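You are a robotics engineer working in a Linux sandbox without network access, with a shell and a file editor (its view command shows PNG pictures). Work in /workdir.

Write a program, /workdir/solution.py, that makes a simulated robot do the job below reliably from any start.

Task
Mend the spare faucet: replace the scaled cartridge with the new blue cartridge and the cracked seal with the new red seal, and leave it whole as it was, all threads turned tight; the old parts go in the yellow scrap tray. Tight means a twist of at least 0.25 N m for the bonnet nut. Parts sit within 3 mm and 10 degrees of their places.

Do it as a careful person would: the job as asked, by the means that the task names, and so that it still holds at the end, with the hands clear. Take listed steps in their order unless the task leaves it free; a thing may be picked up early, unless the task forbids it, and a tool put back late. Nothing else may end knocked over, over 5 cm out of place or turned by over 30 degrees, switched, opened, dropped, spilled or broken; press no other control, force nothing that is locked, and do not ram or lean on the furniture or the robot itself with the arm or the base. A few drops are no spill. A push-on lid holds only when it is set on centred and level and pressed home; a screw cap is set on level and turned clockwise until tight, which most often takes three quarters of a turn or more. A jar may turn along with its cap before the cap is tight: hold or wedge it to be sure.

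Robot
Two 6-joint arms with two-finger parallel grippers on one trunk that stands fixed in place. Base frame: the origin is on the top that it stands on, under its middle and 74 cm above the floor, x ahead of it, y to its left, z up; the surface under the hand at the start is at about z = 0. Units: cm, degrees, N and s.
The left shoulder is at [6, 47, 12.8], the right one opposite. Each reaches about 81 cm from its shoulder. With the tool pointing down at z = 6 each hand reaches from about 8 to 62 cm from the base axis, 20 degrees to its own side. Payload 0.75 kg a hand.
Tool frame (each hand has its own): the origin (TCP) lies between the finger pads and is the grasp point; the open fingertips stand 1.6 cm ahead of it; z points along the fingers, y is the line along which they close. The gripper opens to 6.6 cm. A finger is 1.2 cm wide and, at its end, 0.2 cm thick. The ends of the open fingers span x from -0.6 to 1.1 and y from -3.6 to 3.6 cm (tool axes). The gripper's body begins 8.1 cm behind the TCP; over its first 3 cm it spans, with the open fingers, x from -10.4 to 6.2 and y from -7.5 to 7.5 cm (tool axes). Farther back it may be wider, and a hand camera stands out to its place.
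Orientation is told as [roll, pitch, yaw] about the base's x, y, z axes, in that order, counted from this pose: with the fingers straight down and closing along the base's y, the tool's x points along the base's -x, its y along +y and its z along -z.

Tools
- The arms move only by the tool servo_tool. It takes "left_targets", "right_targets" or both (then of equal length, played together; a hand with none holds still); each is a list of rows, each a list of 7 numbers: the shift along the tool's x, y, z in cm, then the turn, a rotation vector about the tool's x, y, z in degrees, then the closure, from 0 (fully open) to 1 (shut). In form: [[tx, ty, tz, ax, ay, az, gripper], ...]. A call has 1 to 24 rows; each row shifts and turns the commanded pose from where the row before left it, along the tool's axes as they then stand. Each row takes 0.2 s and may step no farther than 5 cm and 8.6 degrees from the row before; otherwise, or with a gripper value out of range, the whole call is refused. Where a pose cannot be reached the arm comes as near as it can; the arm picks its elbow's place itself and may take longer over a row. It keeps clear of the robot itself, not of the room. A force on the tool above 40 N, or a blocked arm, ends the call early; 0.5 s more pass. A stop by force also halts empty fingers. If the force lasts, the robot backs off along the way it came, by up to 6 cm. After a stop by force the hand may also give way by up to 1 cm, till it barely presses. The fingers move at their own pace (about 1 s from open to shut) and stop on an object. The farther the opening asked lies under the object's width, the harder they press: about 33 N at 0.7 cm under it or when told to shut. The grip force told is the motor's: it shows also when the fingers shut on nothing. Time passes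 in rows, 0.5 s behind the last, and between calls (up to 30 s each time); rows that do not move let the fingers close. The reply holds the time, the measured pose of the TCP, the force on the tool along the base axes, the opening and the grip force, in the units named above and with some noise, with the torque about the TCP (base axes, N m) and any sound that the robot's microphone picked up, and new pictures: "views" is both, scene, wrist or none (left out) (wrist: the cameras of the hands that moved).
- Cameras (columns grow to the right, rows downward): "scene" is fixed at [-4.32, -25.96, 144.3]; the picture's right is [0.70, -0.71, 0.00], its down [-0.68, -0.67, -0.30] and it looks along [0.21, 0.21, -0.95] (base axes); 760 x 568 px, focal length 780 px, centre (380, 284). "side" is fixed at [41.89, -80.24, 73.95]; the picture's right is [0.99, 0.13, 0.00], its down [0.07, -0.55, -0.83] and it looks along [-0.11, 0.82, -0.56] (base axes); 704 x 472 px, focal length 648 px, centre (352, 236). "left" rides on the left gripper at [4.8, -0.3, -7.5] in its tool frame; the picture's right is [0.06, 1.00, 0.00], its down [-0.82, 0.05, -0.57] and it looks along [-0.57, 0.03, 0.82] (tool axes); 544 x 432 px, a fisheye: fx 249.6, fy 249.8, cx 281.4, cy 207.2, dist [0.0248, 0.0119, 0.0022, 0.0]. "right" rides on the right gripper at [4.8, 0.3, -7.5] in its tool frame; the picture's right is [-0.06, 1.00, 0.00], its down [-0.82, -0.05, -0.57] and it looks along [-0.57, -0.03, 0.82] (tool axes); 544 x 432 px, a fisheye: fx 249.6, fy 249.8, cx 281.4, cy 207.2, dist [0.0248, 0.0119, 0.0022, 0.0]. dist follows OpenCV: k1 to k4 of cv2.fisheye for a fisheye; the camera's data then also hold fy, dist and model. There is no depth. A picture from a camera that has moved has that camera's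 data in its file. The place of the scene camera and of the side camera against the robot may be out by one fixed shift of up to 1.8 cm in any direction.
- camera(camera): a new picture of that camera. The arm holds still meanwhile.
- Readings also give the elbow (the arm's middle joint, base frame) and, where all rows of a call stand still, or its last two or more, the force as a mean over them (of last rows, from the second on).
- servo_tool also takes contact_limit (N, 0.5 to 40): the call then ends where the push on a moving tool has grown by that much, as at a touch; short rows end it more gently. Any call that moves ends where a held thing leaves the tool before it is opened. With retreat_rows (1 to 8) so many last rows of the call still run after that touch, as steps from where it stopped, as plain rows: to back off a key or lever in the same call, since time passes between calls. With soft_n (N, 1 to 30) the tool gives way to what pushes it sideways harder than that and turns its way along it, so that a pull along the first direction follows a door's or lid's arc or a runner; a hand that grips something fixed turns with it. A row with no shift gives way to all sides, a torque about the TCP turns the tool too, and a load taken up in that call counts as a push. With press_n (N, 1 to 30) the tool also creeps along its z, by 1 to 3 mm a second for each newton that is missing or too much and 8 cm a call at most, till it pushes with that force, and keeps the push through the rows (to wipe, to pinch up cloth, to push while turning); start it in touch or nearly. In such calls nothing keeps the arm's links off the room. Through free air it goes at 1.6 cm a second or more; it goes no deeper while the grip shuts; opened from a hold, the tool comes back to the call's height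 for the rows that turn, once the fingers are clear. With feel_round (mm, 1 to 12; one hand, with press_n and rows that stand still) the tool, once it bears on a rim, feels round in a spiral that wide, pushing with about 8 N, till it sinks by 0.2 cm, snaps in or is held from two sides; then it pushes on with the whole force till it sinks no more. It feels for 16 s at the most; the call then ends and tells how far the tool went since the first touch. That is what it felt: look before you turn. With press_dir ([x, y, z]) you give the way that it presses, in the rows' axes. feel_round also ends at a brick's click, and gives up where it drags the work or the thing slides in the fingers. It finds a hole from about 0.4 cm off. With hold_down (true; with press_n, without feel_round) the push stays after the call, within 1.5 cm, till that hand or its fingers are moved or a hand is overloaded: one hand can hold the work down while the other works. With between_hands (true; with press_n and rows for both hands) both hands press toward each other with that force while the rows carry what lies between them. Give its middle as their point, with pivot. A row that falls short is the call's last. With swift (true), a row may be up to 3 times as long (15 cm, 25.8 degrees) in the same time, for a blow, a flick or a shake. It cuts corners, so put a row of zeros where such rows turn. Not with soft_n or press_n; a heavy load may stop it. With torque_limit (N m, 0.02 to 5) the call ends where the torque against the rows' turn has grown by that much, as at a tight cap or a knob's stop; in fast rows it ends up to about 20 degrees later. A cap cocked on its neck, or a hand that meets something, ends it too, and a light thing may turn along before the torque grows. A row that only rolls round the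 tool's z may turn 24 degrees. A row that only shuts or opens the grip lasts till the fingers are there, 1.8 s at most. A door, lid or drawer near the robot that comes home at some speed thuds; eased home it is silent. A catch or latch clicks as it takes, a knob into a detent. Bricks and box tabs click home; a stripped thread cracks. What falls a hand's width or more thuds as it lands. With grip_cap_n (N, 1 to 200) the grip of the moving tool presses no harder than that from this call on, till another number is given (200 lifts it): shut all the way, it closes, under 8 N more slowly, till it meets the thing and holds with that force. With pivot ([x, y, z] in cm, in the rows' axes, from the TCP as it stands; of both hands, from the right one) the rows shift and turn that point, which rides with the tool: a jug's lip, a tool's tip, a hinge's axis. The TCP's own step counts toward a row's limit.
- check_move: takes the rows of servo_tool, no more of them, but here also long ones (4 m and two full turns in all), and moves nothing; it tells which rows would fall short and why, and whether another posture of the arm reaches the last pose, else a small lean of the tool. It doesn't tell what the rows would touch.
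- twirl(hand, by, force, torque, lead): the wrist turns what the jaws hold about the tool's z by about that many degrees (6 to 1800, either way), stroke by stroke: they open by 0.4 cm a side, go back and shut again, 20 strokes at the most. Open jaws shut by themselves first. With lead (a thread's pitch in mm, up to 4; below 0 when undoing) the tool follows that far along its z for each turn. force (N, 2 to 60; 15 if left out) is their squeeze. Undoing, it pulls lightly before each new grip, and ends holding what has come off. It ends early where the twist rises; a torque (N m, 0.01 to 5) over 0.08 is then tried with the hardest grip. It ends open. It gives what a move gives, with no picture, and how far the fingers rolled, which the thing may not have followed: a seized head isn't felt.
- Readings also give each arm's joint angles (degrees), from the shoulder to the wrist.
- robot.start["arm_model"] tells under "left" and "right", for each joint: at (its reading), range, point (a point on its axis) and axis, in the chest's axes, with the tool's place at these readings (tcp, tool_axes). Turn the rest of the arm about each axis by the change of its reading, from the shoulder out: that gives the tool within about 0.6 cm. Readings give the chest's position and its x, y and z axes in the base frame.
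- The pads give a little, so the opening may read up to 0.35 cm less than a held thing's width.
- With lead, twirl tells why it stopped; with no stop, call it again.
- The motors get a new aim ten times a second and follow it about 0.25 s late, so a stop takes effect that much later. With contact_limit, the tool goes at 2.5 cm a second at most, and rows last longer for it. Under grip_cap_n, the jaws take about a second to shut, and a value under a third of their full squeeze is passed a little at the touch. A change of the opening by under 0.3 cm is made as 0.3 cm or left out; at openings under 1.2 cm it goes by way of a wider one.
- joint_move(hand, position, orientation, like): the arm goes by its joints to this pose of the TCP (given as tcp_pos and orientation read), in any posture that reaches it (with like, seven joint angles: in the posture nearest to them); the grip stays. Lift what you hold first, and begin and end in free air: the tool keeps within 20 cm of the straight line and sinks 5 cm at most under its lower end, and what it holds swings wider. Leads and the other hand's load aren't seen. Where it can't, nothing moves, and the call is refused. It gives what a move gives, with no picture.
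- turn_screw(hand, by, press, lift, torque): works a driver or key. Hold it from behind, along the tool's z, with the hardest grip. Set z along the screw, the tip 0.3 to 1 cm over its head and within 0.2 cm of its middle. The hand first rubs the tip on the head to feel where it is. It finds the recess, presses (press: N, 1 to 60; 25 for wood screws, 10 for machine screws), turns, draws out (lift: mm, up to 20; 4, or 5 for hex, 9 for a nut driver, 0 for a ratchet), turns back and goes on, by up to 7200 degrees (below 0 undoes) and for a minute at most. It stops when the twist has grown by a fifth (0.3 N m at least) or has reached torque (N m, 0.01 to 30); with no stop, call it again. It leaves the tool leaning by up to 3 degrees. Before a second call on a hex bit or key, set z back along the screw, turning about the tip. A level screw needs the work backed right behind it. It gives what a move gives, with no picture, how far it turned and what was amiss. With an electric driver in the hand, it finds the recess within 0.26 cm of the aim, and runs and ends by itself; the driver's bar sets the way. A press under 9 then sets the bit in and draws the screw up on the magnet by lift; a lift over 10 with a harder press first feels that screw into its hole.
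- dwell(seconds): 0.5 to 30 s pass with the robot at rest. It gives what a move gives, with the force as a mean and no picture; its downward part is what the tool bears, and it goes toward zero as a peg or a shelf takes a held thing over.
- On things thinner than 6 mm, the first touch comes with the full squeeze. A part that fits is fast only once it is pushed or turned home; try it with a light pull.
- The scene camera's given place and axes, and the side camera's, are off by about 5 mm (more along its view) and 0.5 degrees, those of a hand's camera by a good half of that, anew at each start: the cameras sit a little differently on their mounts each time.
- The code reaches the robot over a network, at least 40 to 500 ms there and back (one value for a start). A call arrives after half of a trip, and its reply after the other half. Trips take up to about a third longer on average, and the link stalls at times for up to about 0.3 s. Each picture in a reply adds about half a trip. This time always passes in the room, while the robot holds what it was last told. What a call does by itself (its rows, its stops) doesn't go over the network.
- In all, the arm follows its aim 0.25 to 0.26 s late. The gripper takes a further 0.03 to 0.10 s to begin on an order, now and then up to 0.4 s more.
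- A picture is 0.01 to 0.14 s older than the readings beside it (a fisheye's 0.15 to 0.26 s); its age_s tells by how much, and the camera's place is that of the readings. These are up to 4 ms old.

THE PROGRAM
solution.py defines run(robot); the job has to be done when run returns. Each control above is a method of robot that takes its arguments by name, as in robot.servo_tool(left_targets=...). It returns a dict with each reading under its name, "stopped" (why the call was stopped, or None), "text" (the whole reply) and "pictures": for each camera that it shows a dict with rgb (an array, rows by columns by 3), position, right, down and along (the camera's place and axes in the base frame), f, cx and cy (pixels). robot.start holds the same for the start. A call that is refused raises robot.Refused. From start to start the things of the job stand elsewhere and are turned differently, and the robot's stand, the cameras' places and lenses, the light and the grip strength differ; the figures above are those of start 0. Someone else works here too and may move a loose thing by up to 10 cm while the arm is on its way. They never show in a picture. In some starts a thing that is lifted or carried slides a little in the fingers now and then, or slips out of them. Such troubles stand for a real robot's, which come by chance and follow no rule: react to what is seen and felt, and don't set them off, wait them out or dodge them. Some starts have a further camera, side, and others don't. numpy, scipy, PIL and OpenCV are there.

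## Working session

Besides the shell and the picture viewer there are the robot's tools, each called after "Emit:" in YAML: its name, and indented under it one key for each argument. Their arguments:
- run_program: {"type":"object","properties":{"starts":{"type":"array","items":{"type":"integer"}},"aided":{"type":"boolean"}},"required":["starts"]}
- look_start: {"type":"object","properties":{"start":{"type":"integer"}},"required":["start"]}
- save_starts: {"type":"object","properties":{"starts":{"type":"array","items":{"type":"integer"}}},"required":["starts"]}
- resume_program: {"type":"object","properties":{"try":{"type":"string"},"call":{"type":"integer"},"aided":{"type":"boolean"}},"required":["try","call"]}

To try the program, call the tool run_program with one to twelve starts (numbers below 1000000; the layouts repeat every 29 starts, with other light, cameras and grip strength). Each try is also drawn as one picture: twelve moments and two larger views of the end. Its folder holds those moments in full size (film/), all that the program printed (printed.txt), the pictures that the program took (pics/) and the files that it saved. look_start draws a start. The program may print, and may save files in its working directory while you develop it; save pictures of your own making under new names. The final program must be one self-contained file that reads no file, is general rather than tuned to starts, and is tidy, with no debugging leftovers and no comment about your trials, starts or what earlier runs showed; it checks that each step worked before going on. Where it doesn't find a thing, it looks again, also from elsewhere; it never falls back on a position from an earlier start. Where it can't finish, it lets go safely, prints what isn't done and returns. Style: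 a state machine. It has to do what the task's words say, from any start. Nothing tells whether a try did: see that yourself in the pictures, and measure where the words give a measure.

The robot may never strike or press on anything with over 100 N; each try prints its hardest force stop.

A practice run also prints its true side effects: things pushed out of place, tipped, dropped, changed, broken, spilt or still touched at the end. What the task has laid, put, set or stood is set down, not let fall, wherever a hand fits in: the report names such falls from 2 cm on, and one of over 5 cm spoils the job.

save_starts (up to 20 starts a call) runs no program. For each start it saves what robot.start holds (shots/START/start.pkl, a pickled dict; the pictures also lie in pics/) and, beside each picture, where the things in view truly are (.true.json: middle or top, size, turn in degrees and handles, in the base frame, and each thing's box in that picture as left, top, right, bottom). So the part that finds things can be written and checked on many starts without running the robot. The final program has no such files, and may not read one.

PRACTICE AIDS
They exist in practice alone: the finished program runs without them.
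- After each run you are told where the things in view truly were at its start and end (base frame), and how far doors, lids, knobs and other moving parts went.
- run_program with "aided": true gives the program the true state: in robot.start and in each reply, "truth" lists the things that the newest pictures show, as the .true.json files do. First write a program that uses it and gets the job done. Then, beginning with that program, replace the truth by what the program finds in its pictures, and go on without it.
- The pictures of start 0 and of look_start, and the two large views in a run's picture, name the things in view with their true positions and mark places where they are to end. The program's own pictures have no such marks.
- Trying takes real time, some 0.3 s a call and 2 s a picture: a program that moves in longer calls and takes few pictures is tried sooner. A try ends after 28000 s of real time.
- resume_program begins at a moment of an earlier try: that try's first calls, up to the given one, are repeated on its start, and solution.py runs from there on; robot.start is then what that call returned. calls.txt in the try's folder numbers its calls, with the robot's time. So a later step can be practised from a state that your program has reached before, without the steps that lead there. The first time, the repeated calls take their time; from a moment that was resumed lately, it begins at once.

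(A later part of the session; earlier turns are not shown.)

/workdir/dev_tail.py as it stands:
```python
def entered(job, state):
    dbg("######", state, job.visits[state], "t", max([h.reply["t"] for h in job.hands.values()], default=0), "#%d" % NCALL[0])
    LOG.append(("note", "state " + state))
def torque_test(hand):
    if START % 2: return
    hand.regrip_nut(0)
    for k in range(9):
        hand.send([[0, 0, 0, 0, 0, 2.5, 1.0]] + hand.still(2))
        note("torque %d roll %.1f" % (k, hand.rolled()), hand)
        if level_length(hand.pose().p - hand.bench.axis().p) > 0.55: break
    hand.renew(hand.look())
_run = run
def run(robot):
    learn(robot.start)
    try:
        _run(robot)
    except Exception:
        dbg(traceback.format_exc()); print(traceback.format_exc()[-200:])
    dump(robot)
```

```bash
cd /workdir && ls && ls runs | tail -20 && wc -l src/*.py dev_head.py dev_tail.py
```

```text
__pycache__
board.py
build.py
bundle.py
calib.py
data.py
dev_head.py
dev_tail.py
dims.pkl
dims.py
dims2.pkl
ed.py
exp1.py
exp2.py
exp3.py
fake.py
fing.py
kin.py
lib.py
logs.py
mont.py
old
pics
runs
shots
show.sh
solution.py
src
start0
t1.py
t2.py
t3.py
t4.py
t5.py
t6.py
t7.py
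vis.py
006_start3
006_start5
007_start20
007_start25
007_start3
007_start5
007_start6
007_start7
008_start0
008_start15
008_start17
008_start2
008_start20
008_start23
008_start26
008_start3
008_start4
008_start6
008_start8
008_start9
  281 src/a_base.py
  142 src/b_solids.py
  147 src/c_board.py
  262 src/d_arm.py
  213 src/e_bench.py
  322 src/f_hand.py
  318 src/g_job.py
   39 dev_head.py
   19 dev_tail.py
 1743 total
```

```bash
cd /workdir && cat src/g_job.py
```

```text
# ---------------------------------------------------------------- the job as a state machine

class Job:
    """Each state is a method that returns the next one's name, or raises Trouble and is entered again."""
    STEPS = {"survey": "find the faucet", "lever_off": "take the lever off", "dome_off": "take the dome off",
             "undo_nut": "undo the bonnet nut", "nut_off": "take the nut off", "scrap_seal": "scrap the cracked seal",
             "scrap_cartridge": "scrap the scaled cartridge", "ready_cartridge": "get the new cartridge ready",
             "fit_cartridge": "fit the new cartridge", "fit_seal": "fit the new seal", "nut_on": "put the nut on",
             "tighten_nut": "tighten the nut", "dome_on": "put the dome on", "lever_on": "put the lever on",
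             "check": "check the work"}
    STROKE = 165

    def __init__(self, robot):
        self.robot, self.bench, self.hands, self.visits = robot, Bench(), {}, Counter()

    def use(self, side=None):
        """The hand on that side, or else the one nearer to the faucet; the other one withdraws."""
        left, right = (level_length(self.bench.faucet.p - self.hands[s].shoulder()) for s in ("left", "right"))
        side = side or ("right" if right < left - 4 else "left")
        self.hands["right" if side == "left" else "left"].rest()
        return self.hands[side]

    def survey(self):
        bench, pictures = self.bench, self.robot.start["pictures"]
        if self.visits["survey"] > 1:
            pictures = {name: self.robot.camera(camera=name)["pictures"][name] for name in pictures}
        fixed = [View(pictures[name]) for name in ("scene", "side") if name in pictures]
        frame, quality = find_board(fixed[0])
        if quality < 0.5 and len(fixed) > 1:
            frame, quality = find_board(fixed[1])
        dbg("board", frame.p, frame.yaw, quality)  # DEV
        self.hands = self.hands or {side: Hand(self.robot, side, frame, bench) for side in ("left", "right")}
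        if quality < 0.4:
            for hand in self.hands.values():
                hand.frame = upright(30)
                hand.rest()
            raise Trouble("the board with the faucet is not to be found")
        views = [view.posed(frame.inverse() @ view.pose) for view in fixed]
        for side, hand in self.hands.items():
            hand.frame = frame
            views.append(hand.look(pictures[side]))
        bench.sight_tray(views[-2], anew=True) or bench.sight_tray(views[0], anew=True)
        for part in (bench.cartridge, bench.seal):
            part.pose = next((upright(*p) for p in bench.tinted_spots(views, part)), None)
        hand = self.use()
        if hand.side == "left":
            hand.find_tray()
        else:
            hand.find(bench.cartridge)
        return "lever_off"

    # ---- taking it apart

    def park(self, hand, part, heading):
        """Takes a part off the faucet and stands it on the board."""
        if part.where is None:
            hand.find(part)
        if part.where == "faucet":
            hand.take(part, part.grasp(heading, hand.lean()))
            hand.pull_off()
        if part.where == "hand":
            hand.put(self.bench.board_spots(hand.sign))

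    def lever_off(self):
        self.park(self.use(), self.bench.lever, 0)
        return "dome_off"

    def dome_off(self):
        hand = self.use()
        self.park(hand, self.bench.dome, hand.facing())
        return "undo_nut"

    def undo_nut(self):
        hand = self.use()
        hand.enter_nut()
        try:
            for _ in range(6 if self.visits["nut_off"] == 0 else 2):
                hand.regrip_nut(-self.STROKE)
                hand.roll(self.STROKE)
        finally:
            hand.leave_nut()
        return "nut_off"

    def nut_off(self):
        hand, nut = self.use(), self.bench.nut
        if nut.where == "faucet":
            hand.take(nut, nut.grasp(hand.facing(), hand.lean()))
            before = hand.foot()
            hand.renew(hand.raise_by(0.9, step=0.25))
            if hand.carried().p[2] - hand.bench.axis().p[2] < before + 0.3:
                hand.sink(hand.fitting(before))
                hand.release("faucet")
                return "undo_nut"
            hand.pull_off()
        self.park(hand, nut, hand.facing())
        return "scrap_seal"

    def scrap(self, hand, part):
        """Sees to it that a part which is off the faucet ends in the tray."""
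        if part.where is None:
            hand.find(part)
        if part.where == "loose" and not self.bench.in_tray(part.pose.p, 0.8):
            self.pick_up(hand, part, [part.grasp(heading, 15) for heading in range(0, 360, part.symmetry or 15)])
        if part.where == "hand":
            hand.find_tray()
            hand.put(self.bench.tray_spots())
        if part.where != "loose" or not self.bench.in_tray(part.pose.p, 0.8):
            raise Trouble("the %s is not seen in the tray" % part.name)

    def scrap_seal(self):
        hand, bench = self.use("left"), self.bench
        seal, cartridge = bench.old_seal, bench.old_cartridge
        if seal.where == "faucet":
            grasp = seal.grasp(hand.facing(), hand.lean() - 6)
            hand.approach(seal, grasp)
            for _ in range(6):
                hand.renew(hand.look())
                hand.settle(bench.pose_of(seal) @ grasp, 0.12, 0.05)
                if not hand.seize(seal, grasp):
                    grasp = grasp.plus(-0.12 * UP)
                    continue
                view = hand.raise_by(1.3, step=0.3)
                foot, share = bench.gauge(view, cartridge, cartridge.seat, cartridge.seat + 1.2, seal.bulk(hand.pose()))
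                if foot < cartridge.seat + 0.45 or share < 0.2:
                    break
                hand.sink(bench.axis() @ upright(z=seal.seat - 0.2) @ grasp)
                hand.release("faucet")
                seal.pose, grasp = upright(z=seal.seat), grasp.plus(0.12 * UP)
            else:
                raise Trouble("the cracked seal does not come off alone")
            hand.pull_off()
        self.scrap(hand, seal)
        return "scrap_cartridge"

    def scrap_cartridge(self):
        hand, part = self.use("left"), self.bench.old_cartridge
        if part.where == "faucet":
            hand.take(part, part.grasp(-90, hand.lean()))
            hand.pull_off()
        self.scrap(hand, part)
        return "ready_cartridge"

    # ---- building it up

    def pick_up(self, hand, part, grasps):
        """Lifts a loose part by one of the grasps; one that has fallen over is stood up first."""
        if part.pose.tilt > 45:
            self.stand_up(hand, part)
        hand.take(part, hand.choose_grasp(part, grasps))
        hand.raise_by(3.0)

    def stand_up(self, hand, part):
        hold, width = (5.0, 1.92) if part.solid is CARTRIDGE else (part.hold, part.width)
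        turns = [attitude(bearing(part.pose.R[:, 2]) + swing, lean) for swing, lean in ((180, 35), (0, -35))]
        grasps = [part.pose.inverse() @ Pose(part.pose.place(hold * UP) - R @ PAD, R) for R in turns]
        hand.take(part, hand.choose_grasp(part, grasps), width)
        hand.raise_by(3.0)
        hand.put(self.bench.board_spots(hand.sign))
        part.where = None
        hand.find(part)

    def ready_cartridge(self):
        """Has the new cartridge stand so that the hand can take it with the lug turned as the faucet needs it."""
        hand, part = self.use("right"), self.bench.cartridge
        if part.where == "hand":
            hand.put(self.bench.board_spots(hand.sign))
        if part.where is None:
            hand.find(part)
        if part.where == "faucet":
            return "fit_cartridge"
        if part.pose.tilt > 45:
            self.stand_up(hand, part)
        hand.find_lug(part)
        wanted = part.grasp(90, hand.lean())
        if hand.choose_grasp(part, [wanted]):
            return "fit_cartridge"
        self.pick_up(hand, part, [part.grasp(heading, lean) for heading in (0, 90, 180, 270) for lean in (15, 0)])
        hand.put(self.bench.board_spots(hand.sign), wanted)
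        return "ready_cartridge"

    def refit(self, hand, part, grasps):
        """Brings a part onto the faucet and lets it go there."""
        if part.where is None:
            hand.find(part)
        if part.where == "loose":
            self.pick_up(hand, part, grasps)
        if part.where == "faucet" and part.pose.p[2] > part.sunk:
            hand.take(part, part.grasp(grasps[0].yaw if part.symmetry else hand.facing(), hand.lean()))
            hand.pull_off()
        if part.where == "hand":
            hand.fit()
            hand.press(6)
            hand.follow([hand.q])
            hand.release("faucet")

    def any_heading(self, hand, part):
        return [part.grasp(heading, hand.lean()) for heading in range(0, 360, 15)]

    def fit_cartridge(self):
        hand, part = self.use("right"), self.bench.cartridge
        if part.where is None or (part.where == "hand" and self.visits["fit_cartridge"] % 3 == 0):
            return "ready_cartridge"
        self.refit(hand, part, [part.grasp(90, hand.lean())])
        if hand.seated(part) is False:
            hand.tamp(part, 0, 15)
            if not hand.seated(part):
                raise Trouble("the new cartridge is not home")
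        part.pose = upright(z=part.seat)
        return "fit_seal"

    def fit_seal(self):
        hand, part = self.use("right"), self.bench.seal
        self.refit(hand, part, self.any_heading(hand, part))
        if not hand.seated(part):
            hand.tamp(part, 2.3, 12)
            if not hand.seated(part):
                part.where, part.pose = None, self.bench.pose_of(part)
                raise Trouble("the new seal is not home")
        part.pose = upright(z=part.seat)
        return "nut_on"

    def nut_on(self):
        hand = self.use()
        self.refit(hand, self.bench.nut, self.any_heading(hand, self.bench.nut))
        return "tighten_nut"

    def tighten_nut(self):
        hand, nut = self.use(), self.bench.nut
        hand.enter_nut()
        try:
            for _ in range(9):
                foot = hand.regrip_nut(self.STROKE)
                if hand.roll(-self.STROKE, pace=10, torque_limit=0.3):
                    continue
                note("stop", hand)  # DEV
                if foot > nut.seat + 0.35:
                    hand.roll(self.STROKE)
                    continue
                hand.regrip_nut(0)
                if not hand.roll(-16, pace=1.5, torque_limit=0.33):
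                    note("tight", hand)  # DEV
                    torque_test(hand)  # DEV
                    nut.pose = upright(z=nut.seat)
                    return "dome_on"
                note("not tight", hand)  # DEV
        finally:
            hand.leave_nut()
        raise Trouble("the nut does not get tight")

    def snap_on(self, hand, part, grasps, opening):
        """Fits a part and presses it till it snaps."""
        if part.where != "faucet":
            hand.heard = ""
        self.refit(hand, part, grasps)
        for force in (26, 30, 30):
            if "snap" not in hand.heard:
                hand.tamp(part, opening, force)
        if hand.seated(part) is False or "snap" not in hand.heard:
            raise Trouble("the %s does not snap home" % part.name)
        part.pose = upright(z=part.seat)

    def dome_on(self):
        hand = self.use()
        self.snap_on(hand, self.bench.dome, self.any_heading(hand, self.bench.dome), 2.9)
        return "lever_on"

    def lever_on(self):
        hand = self.use()
        self.snap_on(hand, self.bench.lever, [self.bench.lever.grasp(0, hand.lean())], 1.3)
        return "check"

    def check(self):
        hand, bench = self.use("left"), self.bench
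        for part in (bench.old_seal, bench.old_cartridge):
            if part.where == "loose":
                view = hand.overlook(part.pose.p, 14)
                if not bench.sight_loose(view, part):
                    part.where = None
                if not bench.sight_tray(view):
                    hand.find_tray()
            self.scrap(hand, part)
        hand.rest()
        return "done"

    # ---- after trouble

    def recover(self):
        for hand in self.hands.values():
            if hand.held is None and hand.closure > 0.99:
                hand.grip(min(max(hand.width, hand.held_width) + 1.4, FULL_OPEN))

    def give_up(self, state):
        for hand in self.hands.values():
            for step in (lambda: hand.held and hand.put(self.bench.board_spots(hand.sign)), hand.rest):
                try:
                    step()
                except (Trouble, self.robot.Refused) as trouble:
                    print("while letting go:", trouble)
        names = list(self.STEPS)
        print("Not done:", "; ".join(self.STEPS[name] for name in names[names.index(state):]))


def run(robot):
    job, state = Job(robot), "survey"
    while state != "done":
        job.visits[state] += 1
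        if job.visits[state] > 7:
            return job.give_up(state)
        try:
            entered(job, state)  # DEV
            job.recover()
            state = getattr(job, state)()
        except (Trouble, robot.Refused) as trouble:
            print("%s: %s" % (job.STEPS[state], trouble))
            dbg("TROUBLE", state, trouble)  # DEV
    print("The faucet is mended.")
```

```bash
cd /workdir && cat src/f_hand.py
```

```text
# ---------------------------------------------------------------- handling the parts

def clearance(tool, opening, things):
    """How far the points stay from the hand, taken as boxes (x from, x to, half width, z from, z to)."""
    half = opening / 2
    x0, x1, wide, z0, z1 = vec([-0.5, 1.0, half + 0.8, 0.6, 1.6], [-0.8, 1.2, half + 1.8, -0.9, 0.6],
                               [-1.5, 1.8, half + 3.0, -2.8, -0.9], [-2.5, 2.5, half + 4.2, -8.1, -2.8],
                               [2.5, 6.4, 2.2, -8.1, -7.0], [-10.4, 6.2, 7.5, -18.0, -8.1]).T
    x, y, z = tool.local(things[level_length(things - tool.p) < 16]).T[..., None]
    gaps = np.maximum([np.maximum(x0 - x, x - x1), np.abs(y) - wide, np.maximum(z0 - z, z - z1)], 0)
    return np.sqrt((gaps ** 2).sum(0).min(initial=99))


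class Hand(Arm):
    """An arm that finds, takes, sets down and fits parts."""

    def lean(self):
        """How far the tool has to lean to reach over the faucet."""
        return float(np.clip(20 + 1.8 * (level_length(self.bench.faucet.p - self.shoulder()) - 55), 20, 36))

    def facing(self):
        return self.outward(self.bench.faucet.p) - self.bench.faucet.yaw

    def hover(self, tool):
        return next((tool.back(distance) for distance in (8.5, 6.5) if self.reaches(tool.back(distance))), tool.back(4.5))

    def choose(self, options, opening, but=None, merits=None):
        """Each option is a list of tool poses. Returns the index of the one with the most room and the least twist
        among those that the arm can reach, or None."""
        things = self.bench.obstacles(but)
        rooms = np.array([min(clearance(tool, opening, things) for tool in tools) for tools in options])
        twists = np.array([max(abs(self.twist(tool)) for tool in tools) for tools in options])
        ranks = np.minimum(rooms, 1.5) - 0.005 * twists + (0 if merits is None else np.array(merits))
        refusals = 0
        for k in np.argsort(-ranks):
            tools = options[k]
            if rooms[k] > 0.1 and refusals < 12 and all(self.reaches(tool.back(up)) for tool in tools for up in (0, 5)):
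                if self.may_pass(self.route(tools[0].back(5)) + tools[:1]):
                    dbg("  chose", k, "of", len(options), "room %.1f twist %.0f" % (rooms[k], twists[k]))  # DEV
                    return k
                refusals += 1
        return None

    # ---- looking

    def overlook(self, p, distance, turn=0):
        """A view down onto a place."""
        tools = [Pose(vec(p[0], p[1], 2), attitude(self.outward(p) + turn + swing, lean)).back(distance + more)
                 for more in (0, 5, 10) for lean in (10, 25, 40) for swing in (0, -30, 30, -60, 60)]
        k = self.choose([[tool] for tool in tools], FULL_OPEN + 3, merits=-0.1 * np.arange(len(tools)))
        if k is None:
            raise Trouble("the %s hand gets no view of %s" % (self.side, np.round(p[:2])))
        return self.travel(tools[k], look=True)

    def over_faucet(self):
        """A view of the faucet from close above."""
        tool = self.bench.axis() @ Pose(UP * 16, attitude(self.facing(), self.lean()))
        view = self.travel(tool.back(4), look=True)
        self.renew(view)
        return view

    def renew(self, view):
        """Sights the held part and the faucet."""
        if self.held:
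            self.bench.sight_held(view, self)
        if not self.bench.sight_faucet(view, self.held.bulk(self.pose()) if self.held else Solid()):
            raise Trouble("the faucet is not seen where it was")

    def find(self, part):
        """Looks for a part where it was last, then round about from two sides, then over this hand's side of the bench."""
        bench, last = self.bench, [part.pose.p] if part.pose else []
        note("find " + part.name, self)  # DEV
        self.closure = 0.0
        if last and level_length(last[0] - bench.faucet.p) < 7:
            foot, share = bench.gauge(self.over_faucet(), part, part.seat, bench.top(), slack=3.0)
            if share > 0.4:
                part.where, part.pose = "faucet", upright(z=foot)
                return
        if last and self.confirm(part, last[0]):
            return
        areas = [vec(x, y * self.sign, 0) for x, y in ((0, 18), (-14, 20), (-4, 34), (-14, 0), (8, 0), (0, -16))]
        for centre, turn in [(p, turn) for p in last for turn in (-40, 40)] + [(p, 0) for p in areas]:
            view = self.overlook(centre, 22, turn)
            leads = bench.tinted_spots([view], part) if part.tint else []
            if any(self.confirm(part, lead) for lead in leads):
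                return
            pose, share = bench.search(view, part, centre, 12)
            if share > 0.3 and self.confirm(part, pose.place(UP * min(part.height / 2, 2.0))):
                return
        raise Trouble("the %s is not to be found" % part.name)

    def confirm(self, part, p):
        pose, share = self.bench.search(self.overlook(p, 9 + part.height), part, p, 3)
        if share > 0.45:
            part.where, part.pose = "loose", pose
        return share > 0.45

    def find_tray(self):
        tray = self.bench.tray
        for centre, turn in [(tray.pose.p, turn) for turn in (0, 50) if tray.pose] + [(vec(x, 20, 0), 0) for x in (6, -6)]:
            if self.bench.sight_tray(self.overlook(centre, 19, turn), anew=True):
                return
        raise Trouble("the tray is not to be found")

    def find_lug(self, part):
        """Looks at a standing cartridge from two sides till its lug stands out, and turns the part's pose to it."""
        votes = {}
        for yaw in (0, 90):
            tools = [part.pose @ part.grasp(yaw + heading, lean).back(distance)
                     for distance in (3.5, 6) for lean in (25, 15) for heading in (90, 270)]
            k = self.choose([[tool] for tool in tools], part.opening, part, -0.3 * np.arange(len(tools)))
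            if k is not None:
                self.closure = 1 - part.opening / FULL_OPEN
                view = self.travel(tools[k], look=True)
                self.sight(view, part)
                vote = self.bench.sight_lug(view, part.pose @ upright(yaw=yaw))
                votes[yaw + 180 * (vote < 0)] = abs(vote)
                if abs(vote) > 0.35:
                    break
        part.pose = part.pose @ upright(yaw=max(votes, key=votes.get, default=0))

    def sight(self, view, part):
        """Renews the place of a part that the hand is making for."""
        if part.where == "faucet":
            self.renew(view)
        elif not self.bench.sight_loose(view, part):
            part.where = None
            raise Trouble("the %s is not where it was" % part.name)

    # ---- taking and setting down

    def choose_grasp(self, part, grasps):
        tools = [self.bench.pose_of(part) @ grasp for grasp in grasps]
        k = self.choose([[tool] for tool in tools], part.opening, part)
        return None if k is None else grasps[k]

    def approach(self, part, grasp):
        """Brings the open hand to a grasp, sighting the part twice on the way."""
        self.closure = 1 - part.opening / FULL_OPEN
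        self.sight(self.travel(self.hover(self.bench.pose_of(part) @ grasp), look=True), part)
        self.sight(self.move((self.bench.pose_of(part) @ grasp).back(2.8), look=True), part)
        self.move(self.bench.pose_of(part) @ grasp, step=1.0)
        self.settle(self.bench.pose_of(part) @ grasp, 0.12)

    def seize(self, part, grasp, width=None):
        """Shuts the hand and tells whether it holds the part."""
        pose = self.pose().inverse() @ self.bench.pose_of(part)
        self.grip(0, grip_cap_n=part.squeeze)
        note("seized " + part.name, self)  # DEV
        if abs(self.width + 0.1 - (width or part.width)) > 0.5:
            self.grip(part.opening)
            return False
        nominal = grasp.inverse()
        part.where, part.pose = "hand", nominal.plus((pose.p - nominal.p) * [1, 0, 1])
        self.held, self.held_width = part, self.width
        return True

    def take(self, part, grasp, width=None):
        if grasp is None:
            raise Trouble("the %s hand cannot get at the %s" % (self.side, part.name))
        self.approach(part, grasp)
        if not self.seize(part, grasp, width):
            part.where, part.pose = None, self.bench.pose_of(part)
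            self.move(self.pose().back(4))
            raise Trouble("the %s was missed" % part.name)

    def carried(self):
        return self.pose() @ self.held.pose

    def raise_by(self, height, step=0.7):
        view = self.move(self.pose().plus(height * UP), step=step, look=True)
        self.bench.sight_held(view, self)
        return view

    def pull_off(self):
        """Draws the held part straight up off the faucet."""
        self.raise_by(self.bench.top() + 1.0 - self.carried().p[2])
        note("pulled off", self)  # DEV

    def release(self, where):
        """Opens the hand; the part stays on the faucet or loose."""
        part, pose, self.held = self.held, self.carried(), None
        part.where, part.pose = where, upright(z=self.bench.axis().local(pose.p)[2]) if where == "faucet" else pose
        self.grip(part.opening)

    def put(self, spots, next_grasp=None):
        """Stands the held part on the best of the spots, turned so that `next_grasp` can be made there."""
        part, bench = self.held, self.bench
        held, things = part.pose.inverse(), cKDTree(bench.obstacles()[:, :2])
        others = np.array([bench.faucet.p] + [other.pose.p for other in bench.at("loose")])
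        places, merits = [], []
        for p in spots:
            for swing in range(-90, 91, 30):
                turned_away = 180 * (held.R[:, 2] @ attitude(held.yaw)[:, 0] > 0.3)
                place = upright(*p, self.outward(p) + swing + turned_away - (next_grasp or held).yaw) @ part.stance()
                points = place.place(part.points)
                room = things.query(points[:, :2])[0].min()
                if room > 0.6 and (bench.in_tray(p) or inside(BOARD, points, 0.3).all()):
                    places.append(place)
                    apart, far = level_length(others - p).min(), level_length(p - self.shoulder())
                    merits.append(0.5 * min(room, 2.0) + 0.04 * min(apart, 12) - 0.05 * max(far - 44, 0))
        options = [[place @ grasp for grasp in (held, next_grasp) if grasp] for place in places]
        k = self.choose(options, part.opening, merits=merits) if places else None
        if k is None:
            raise Trouble("there is no room to set the %s down" % part.name)
        place, in_tray = places[k], bench.in_tray(places[k].p)
        view = self.travel(self.eased((place @ held).plus(7 * UP)), look=True)
        bench.sight_held(view, self)
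        if in_tray:
            place = bench.tray.pose.inverse() @ place
            if not bench.sight_tray(view):
                raise Trouble("the tray is not where it was")
            place = bench.tray.pose @ place
        tool = place @ part.pose.inverse()
        self.move(tool.plus(0.9 * UP), step=2.0)
        self.settle(tool.plus(0.9 * UP), 0.25, 0.4, tries=2)
        if self.sink(tool.plus(-0.4 * UP), 0.65) > 1.1:
            raise Trouble("the %s does not come down on its spot" % part.name)
        note("down " + part.name, self)  # DEV
        self.release("loose")
        part.pose = place.plus((part.pose.p - place.p) * [1, 1, 0])
        if not bench.sight_loose(self.move(self.pose().back(5), step=2.0, look=True), part, 0.3):
            part.where = None

    # ---- fitting

    def fitting(self, foot):
        """The tool's pose that holds the part upright on the faucet's axis, with its foot at this height."""
        held = self.held.pose.inverse()
        return self.bench.axis() @ upright(z=foot, yaw=0 if self.held.symmetry else self.facing() - held.yaw) @ held

    def foot(self):
        """The height of the held part's foot on the faucet, by a new view."""
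        self.renew(self.look())
        return self.bench.axis().local(self.carried().p)[2]

    def centre(self, foot, tolerance):
        self.renew(self.move(self.fitting(foot), step=1.2, look=True))
        for _ in range(3):
            miss = self.bench.axis().local(self.carried().p)
            dbg("  centre", foot, miss)  # DEV
            if level_length(miss) < tolerance:
                break
            self.settle(self.fitting(foot), 0.6 * tolerance, 0.2, tries=3)
            self.renew(self.look())

    def fit(self):
        """Lowers the held part onto the faucet till it has gone in."""
        part, clear = self.held, self.bench.top() + 0.7
        aside = self.fitting(clear + 0.5)
        self.renew(self.travel(aside.plus(4 * unit((self.shoulder() - aside.p) * [1, 1, 0])), look=True))
        if part.entry + 1.0 < clear:
            self.centre(clear, 0.2)
        self.centre(part.entry + 0.45, 0.08)
        self.sink(self.fitting(part.sunk - 0.9))
        note("sunk " + part.name, self)  # DEV
        for options in (dict(force=8), dict(force=12, feel_round=4), None):
            if self.foot() < part.sunk:
                return
            if options:
                self.press(**options)
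                note("pressed %s" % options, self)  # DEV
        raise Trouble("the %s does not go onto the faucet" % part.name)

    def tamp(self, part, opening, force):
        """Presses a part home from above with the fingertips."""
        R = attitude(self.facing(), self.lean())

        def touching():
            return self.bench.axis() @ Pose(UP * (part.pose.p[2] + part.height) - R @ TIP, R)

        self.renew(self.move(self.pose().at_height(touching().p[2] + 1.5), touching().plus(1.2 * UP), step=1.5, look=True))
        self.grip(opening, grip_cap_n=200)
        self.settle(touching().plus(0.5 * UP), 0.1, 0.25)
        self.sink(touching().plus(-0.2 * UP))
        self.press(force)
        note("tamped %s %d" % (part.name, force), self)  # DEV
        self.move(self.pose().plus(2 * UP), step=0.7)
        self.closure = 0.0

    def seated(self, part):
        """Backs off, and tells whether the part shows at its seat."""
        foot, share = self.bench.gauge(self.over_faucet(), part, part.seat, part.sunk + 0.6)
        if share > 0.3:
            part.pose = upright(z=foot)
        return abs(foot - part.seat) < 0.25 if share > 0.3 else None

    # ---- turning the nut

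    def above_nut(self):
        """Poses from which the hand comes down round the nut, straightening as it goes."""
        return [self.bench.axis() @ Pose(UP * z, attitude(self.facing(), lean)) for z, lean in ((18.5, 15), (15.0, 4), (12.6, 0))]

    def enter_nut(self):
        self.closure = 1 - self.bench.nut.opening / FULL_OPEN
        self.renew(self.travel(self.above_nut()[0], look=True))
        self.move(*self.above_nut()[1:], step=1.5)

    def leave_nut(self):
        self.grip(self.bench.nut.opening)
        self.roll(0)
        self.move(*self.above_nut()[1::-1], step=1.5)

    def regrip_nut(self, angle):
        """Opens, rolls the wrist to the angle, centres it and grips anew; returns the height of the nut's foot."""
        nut = self.bench.nut
        if self.closure > 0.99:
            self.grip(nut.opening)
        if not self.roll(angle, look=True):
            raise Trouble("the hand does not roll freely round the nut")
        view = self.look(self.reply["pictures"][self.side])
        self.renew(view)
        foot, share = self.bench.gauge(view, nut, nut.pose.p[2], nut.pose.p[2])
        if share > 0.3:
            nut.pose = upright(z=foot)
        self.settle(Pose(self.above_nut()[2].p, attitude(self.pose().yaw)), 0.1, 0.3, tries=2)
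        if abs(self.grip(0, grip_cap_n=200) + 0.1 - nut.width) > 0.5:
            raise Trouble("the nut is not between the fingers")
        note("regripped", self)  # DEV
        return nut.pose.p[2]
```

```bash
cd /workdir && cat src/d_arm.py
```

```text
# ---------------------------------------------------------------- one arm

HAND_CORNERS = vec([0.9, 0, 1.6], [-0.2, 0, 1.6], [6.4, 0, -7.0], [-10.4, 0, -8.1])


def falls_short(text):
    return any(float(cm) > 1.0 or float(turn) > 3 for cm, turn in re.findall(r"short by ([\d.]+) cm and ([\d.]+) deg", text))


class Arm:
    """Moves one hand in the work frame. It keeps an estimate of how the true pose differs from
    the one read (an offset for each joint and one for the shoulder), renewed by the pictures."""
    FRICTION = np.radians([0.15, 0.7, 0.35, 0.22, 0.2, 0.3])
    PLAY = np.radians([0.2, 0.3, 0.3, 0.7, 0.7, 1.2])

    def __init__(self, robot, side, frame, bench):
        self.robot, self.side, self.frame, self.bench = robot, side, frame, bench
        self.kin = Kinematics(robot.start, side)
        self.sign = 1 if side == "left" else -1
        self.error = np.zeros(9)
        self.doubt = np.diag(np.r_[np.radians([1.0, 0.7, 0.7, 2.5, 2.5, 2.5]), 2.0, 2.0, 0.5] ** 2)
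        self.strain = np.zeros(6)
        self.closure, self.held, self.held_width, self.heard = 0.0, None, 0.0, ""
        self.mounts = []
        self._read(robot.start)
        self.seen_at = self.q

    def _read(self, reply):
        self.reply = reply
        rough = np.radians(reply[self.side + "_joint angles"])[Kinematics.JOINTS]
        self.q = self.kin.inverse(read_pose(reply, self.side), rough)[0]
        self.width = reply[self.side + "_width"]

    def pose(self):
        return self.frame.inverse() @ self.kin.forward(self.q + self.error[:6])[0].plus(self.error[6:])

    def jacobian(self):
        J = self.kin.forward(self.q + self.error[:6])[1]
        return np.vstack([self.frame.R.T @ J[:3], self.frame.R.T @ J[3:]])

    def solve(self, pose, near):
        q, miss = self.kin.inverse((self.frame @ pose).plus(-self.error[6:]), near + self.error[:6])
        return q - self.error[:6], miss

    def shoulder(self):
        return self.frame.local(self.kin.points[1] + self.error[6:])

    def outward(self, p):
        """The heading from the shoulder to a point."""
        return bearing(p - self.shoulder())

    def rolled(self):
        """The wrist's roll, counted anticlockwise from above."""
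        return self.sign * np.degrees(self.q[5])

    def twist(self, pose):
        """About how far the wrist is rolled in a pose."""
        return wrap(pose.yaw - self.outward(pose.back(20).p))

    def reaches(self, pose):
        q = self.kin.home.copy()
        q[0] = self.kin.axes[0, 2] * np.radians(self.outward(pose.back(20).p) + self.frame.yaw)
        q[5] = self.sign * np.radians(self.twist(pose))
        q, miss = self.solve(pose, q)
        spare = np.minimum(q - self.kin.limits[:, 0], self.kin.limits[:, 1] - q)
        return miss < 0.05 and np.degrees(spare.min()) > 8 and np.degrees(q[2]) > 20 and np.degrees(q[4]) > 12

    def eased(self, pose):
        """The pose, leaned outward if the arm needs that to reach it."""
        across = rot_z(self.outward(pose.p)) @ vec(0, -1, 0)
        leaned = (Pose(pose.p, rot(np.radians(lean) * across) @ pose.R) for lean in (0, 10, 20, 30))
        return next(filter(self.reaches, leaned), pose)

    def may_pass(self, poses):
        """Tells whether the joints can follow through these poses and the robot lets them."""
        try:
            self.path(poses, 4.0)
        except Trouble:
            return False
        last, q, rows = self.kin.forward(self.q)[0], self.q, []
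        for pose in poses:
            q = self.solve(pose, q)[0]
            step = last.inverse() @ self.kin.forward(q)[0]
            rows.append([float(v) for v in (*step.p, *np.degrees(rot_vector(step.R)), self.closure)])
            last = last @ step
        text = self.robot.check_move(**{self.side + "_targets": rows})["text"]
        NCALL[0] += 1; dbg("  check", poses[-1].p, text[:300])  # DEV
        return not falls_short(text)

    # ---- moving

    def send(self, rows, **options):
        """One call of the servo; tells whether it ran to its end."""
        rows = [[float(v) for v in row] for row in rows]
        self._read(self.robot.servo_tool(**{self.side + "_targets": rows}, **options))
        logged(self, rows, options)  # DEV
        self.heard += " ".join(line for line in self.reply["text"].splitlines() if line.startswith("heard"))
        part, stopped = self.held, self.reply["stopped"] or ""
        if part and (self.width < 0.6 * self.held_width or "left the tool" in stopped):
            part.pose, part.where, self.held = self.pose() @ part.pose, None, None
            raise Trouble("the %s slipped from the hand" % part.name)
        return not stopped and not falls_short(self.reply["text"])

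    def still(self, count):
        return [[0] * 6 + [self.closure]] * count

    def path(self, poses, step):
        """Joint angles along straight lines through the poses, one set for each row."""
        last, q, joints = self.pose(), self.q, []
        for pose in poses:
            change = pose.change_from(last)
            count = int(np.ceil(max(np.linalg.norm(change[:3]) / step, np.degrees(np.linalg.norm(change[3:])) / 7.5, 1)))
            for t in np.arange(1, count + 1) / count:
                q, miss = self.solve(last.changed(t * change), q)
                joints.append(q)
            if miss > 1.0 or np.any(np.abs(q - self.kin.limits.mean(1)) > np.ptp(self.kin.limits, axis=1) / 2):
                raise Trouble("the %s hand does not reach %s" % (self.side, np.round(pose.p, 1)))
            last = pose
        return joints

    def follow(self, joints, look=False, touching=False, **options):
        """Runs through joint angles, aiming past each by what the joint's friction holds back.
        With `touching`, what it falls short by is taken as strain that the next move undoes."""
        aim, rows, last = self.kin.forward(self.q + self.strain)[0], [], self.q
        lead = np.clip(self.strain, -self.FRICTION, self.FRICTION)
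        for q in joints:
            moving = np.abs(q - last) > np.radians(0.04)
            lead, last = np.where(moving, np.sign(q - last) * self.FRICTION, lead), np.where(moving, q, last)
            step = aim.inverse() @ self.kin.forward(last + lead)[0]
            turn, aim = rot_vector(step.R), aim @ step
            parts = int(max(np.linalg.norm(step.p) / 4.95, np.degrees(np.linalg.norm(turn)) / 8.55)) + 1
            rows += [[*step.p @ rot(turn * k / parts) / parts, *np.degrees(turn / parts), self.closure] for k in range(parts)]
        rows += self.still(2 * look)
        self.strain = np.zeros(6)
        for k in range(0, len(rows), 24):
            if not self.send(rows[k:k + 24], **options, **({"views": "wrist"} if look and k + 24 >= len(rows) else {})):
                return False
        strain = last + lead - self.q
        self.strain = strain if touching else np.clip(strain, -self.FRICTION, self.FRICTION)
        return True

    def move(self, *poses, step=4.0, look=False):
        """Goes through the poses; with `look` it returns a view from the last one."""
        if not self.follow(self.path(poses, step), look):
            raise Trouble("the %s hand was held up on its way" % self.side)
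        return self.look(self.reply["pictures"][self.side]) if look else None

    def route(self, goal):
        """Poses that lead up over all that stands in the way, across without overturning the wrist, and down."""
        now, things = self.pose(), self.bench.obstacles()
        way = np.linspace(now.p, goal.p, 12)
        load = np.vstack([HAND_CORNERS, self.held.pose.place(self.held.points)]) if self.held else HAND_CORNERS
        hang = -min((load @ pose.R[2]).min() for pose in (now, goal))
        cruise = things[level_length(things[:, None] - way).min(1) < 13, 2].max(initial=6) + hang + 0.8
        first, last = now.at_height(max(now.p[2], cruise)), goal.at_height(max(goal.p[2], cruise))
        rolled = self.twist(now) + 360 * round((self.rolled() - self.twist(now)) / 360)
        swing = wrap(self.outward(goal.back(20).p) - self.outward(now.back(20).p)) + self.twist(goal) - rolled
        leans, count = [rot_z(-pose.yaw) @ pose.R for pose in (now, goal)], int(abs(swing) / 60) + 1
        across = [Pose(first.p + t * (last.p - first.p), rot_z(now.yaw + t * swing) @ rot(t * rot_vector(leans[1] @ leans[0].T)) @ leans[0])
                  for t in np.arange(1, count) / count]
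        via = [first] * int(first.p[2] > now.p[2] + 0.2) + across + [last] * int(last.p[2] > goal.p[2] + 0.2)
        return [self.eased(pose) for pose in via] + [goal]

    def travel(self, goal, look=False):
        return self.move(*self.route(goal), look=look)

    def rest(self):
        """Withdraws to the arm's own side."""
        now = self.frame @ self.pose()
        if now.p[1] * self.sign < 38 or now.p[2] < 22:
            self.travel(self.frame.inverse() @ Pose(vec(24, 42 * self.sign, 26), attitude(0)))

    def settle(self, pose, tolerance=0.07, depth=0.15, tries=4):
        """Corrects the pose by small steps, sparing the shoulder, which sticks most."""
        scale = vec(tolerance, tolerance, depth, *np.radians([1.0, 1.0, 1.2]))
        for _ in range(tries):
            miss, J = pose.change_from(self.pose()) / scale, self.jacobian() / scale[:, None]
            dbg("  settle", miss[:3] * scale[:3], np.degrees(miss[3:] * scale[3:]))  # DEV
            if np.abs(miss).max() <= 1:
                break
            step = np.linalg.lstsq(J * [1, 0, 1, 1, 1, 1], miss, rcond=None)[0]
            if not self.follow([self.q + (step if np.abs(J @ step - miss).max() < 0.6 else np.linalg.solve(J, miss))]):
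                raise Trouble("the %s hand was held up" % self.side)

    def sink(self, pose, stride=0.9):
        """Goes down to the pose in short stages, or till something holds the hand up; returns how far it stays above."""
        for _ in range(14):
            before = self.pose().p[2]
            stage = max(pose.p[2], before - stride)
            if before - stage < 0.08:
                break
            self.follow(self.path([pose.at_height(stage)], 0.35), touching=True, contact_limit=22)
            dbg("  sink", pose.at_height(stage).p - self.pose().p)  # DEV
            if before - self.pose().p[2] < 0.4 * (before - stage):
                break
        if np.any(np.abs(self.strain) > 1.3 * self.FRICTION):
            self.follow([self.q])
        return self.pose().p[2] - pose.p[2]

    def press(self, force, **options):
        self.send(self.still(7), press_n=force, press_dir=[float(v) for v in -UP @ self.pose().R], **options)
        self.strain = np.zeros(6)

    def grip(self, width, **options):
        self.closure = float(np.clip(1 - width / FULL_OPEN, 0, 1))
        self.send(self.still(1), **options)
        return self.width

    def roll(self, angle, pace=23.9, look=False, **options):
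        """Rolls the wrist to an angle; tells whether it got there."""
        turn = self.rolled() - angle
        count = int(abs(turn) / pace) + 1
        rows = [[0, 0, 0, 0, 0, turn / count, self.closure]] * count + self.still(2 * look)
        shown = {"views": "wrist"} if look else {}
        return all(self.send(rows[k:k + 24], **options, **shown) for k in range(0, len(rows), 24))

    # ---- seeing

    def look(self, picture=None):
        """A view posed in the work frame, whose landmarks have renewed the arm's error and the faucet's place."""
        if picture is None:
            reply = self.robot.camera(camera=self.side)
            logged_picture(self, reply)  # DEV
            picture = reply["pictures"][self.side]
        view = View(picture)
        given = read_pose(self.reply, self.side).inverse() @ view.pose
        if self.held is None and len(self.mounts) < 7 and self.width > 3:
            position, quality = fit_mount(view.posed(given), self.width)
            self.mounts += [position] * int(quality > 0.3 or not self.mounts)
            self.mount = Pose(np.median(self.mounts, 0), given.R)
            dbg("  mount", self.side, position, round(quality, 2), self.width)  # DEV
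        view.mask_hand(self.mount, self.width)
        travel = np.abs(self.q - self.seen_at)
        drift = np.r_[0.6 * np.minimum(travel, self.PLAY) + np.radians(0.03), [0.01 + 0.05 * travel[:3].max()] * 3]
        self.doubt, self.seen_at = self.doubt + np.diag(drift ** 2), self.q
        view.pose = self.pose() @ self.mount
        view.marks = self._use_landmarks(view) if view.pose.p[2] > 14 else np.zeros(3)
        view.pose = self.pose() @ self.mount
        logged_look(self, view, picture)  # DEV
        return view

    def _use_landmarks(self, view):
        J, hand = self.jacobian(), self.pose()
        A = np.block([[J[:3] + np.cross(J[3:].T, view.pose.p - hand.p).T, self.frame.R.T], [J[3:], np.zeros((3, 3))]])
        spread = A @ self.doubt @ A.T
        cover = self.bench.loose_bulk() + (self.held.bulk(hand) if self.held else Solid())
        camera, faucet, told, marks = fit_landmarks(view, spread, self.bench.faucet, cover)
        change = camera.change_from(view.pose)
        surprise = change @ np.linalg.solve(spread + np.diag(np.r_[[0.1] * 3, np.radians([0.3] * 3)] ** 2), change)
        dbg("  marks", self.side, marks, "change", change[:3], np.degrees(change[3:]), "surprise %.1f" % surprise)  # DEV
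        if marks.sum() < 30:
            return np.zeros(3)
        if surprise > 25:
            self.doubt = self.doubt + np.diag(np.r_[self.PLAY, 0.1, 0.1, 0.1] ** 2)
            return np.zeros(3)
        self.error = self.error + self.doubt @ A.T @ np.linalg.solve(spread, change)
        self.doubt = np.linalg.inv(np.linalg.inv(self.doubt) + A.T @ told @ A)
        if marks[1:].sum() > 20:
            self.bench.faucet = faucet
        return marks
```

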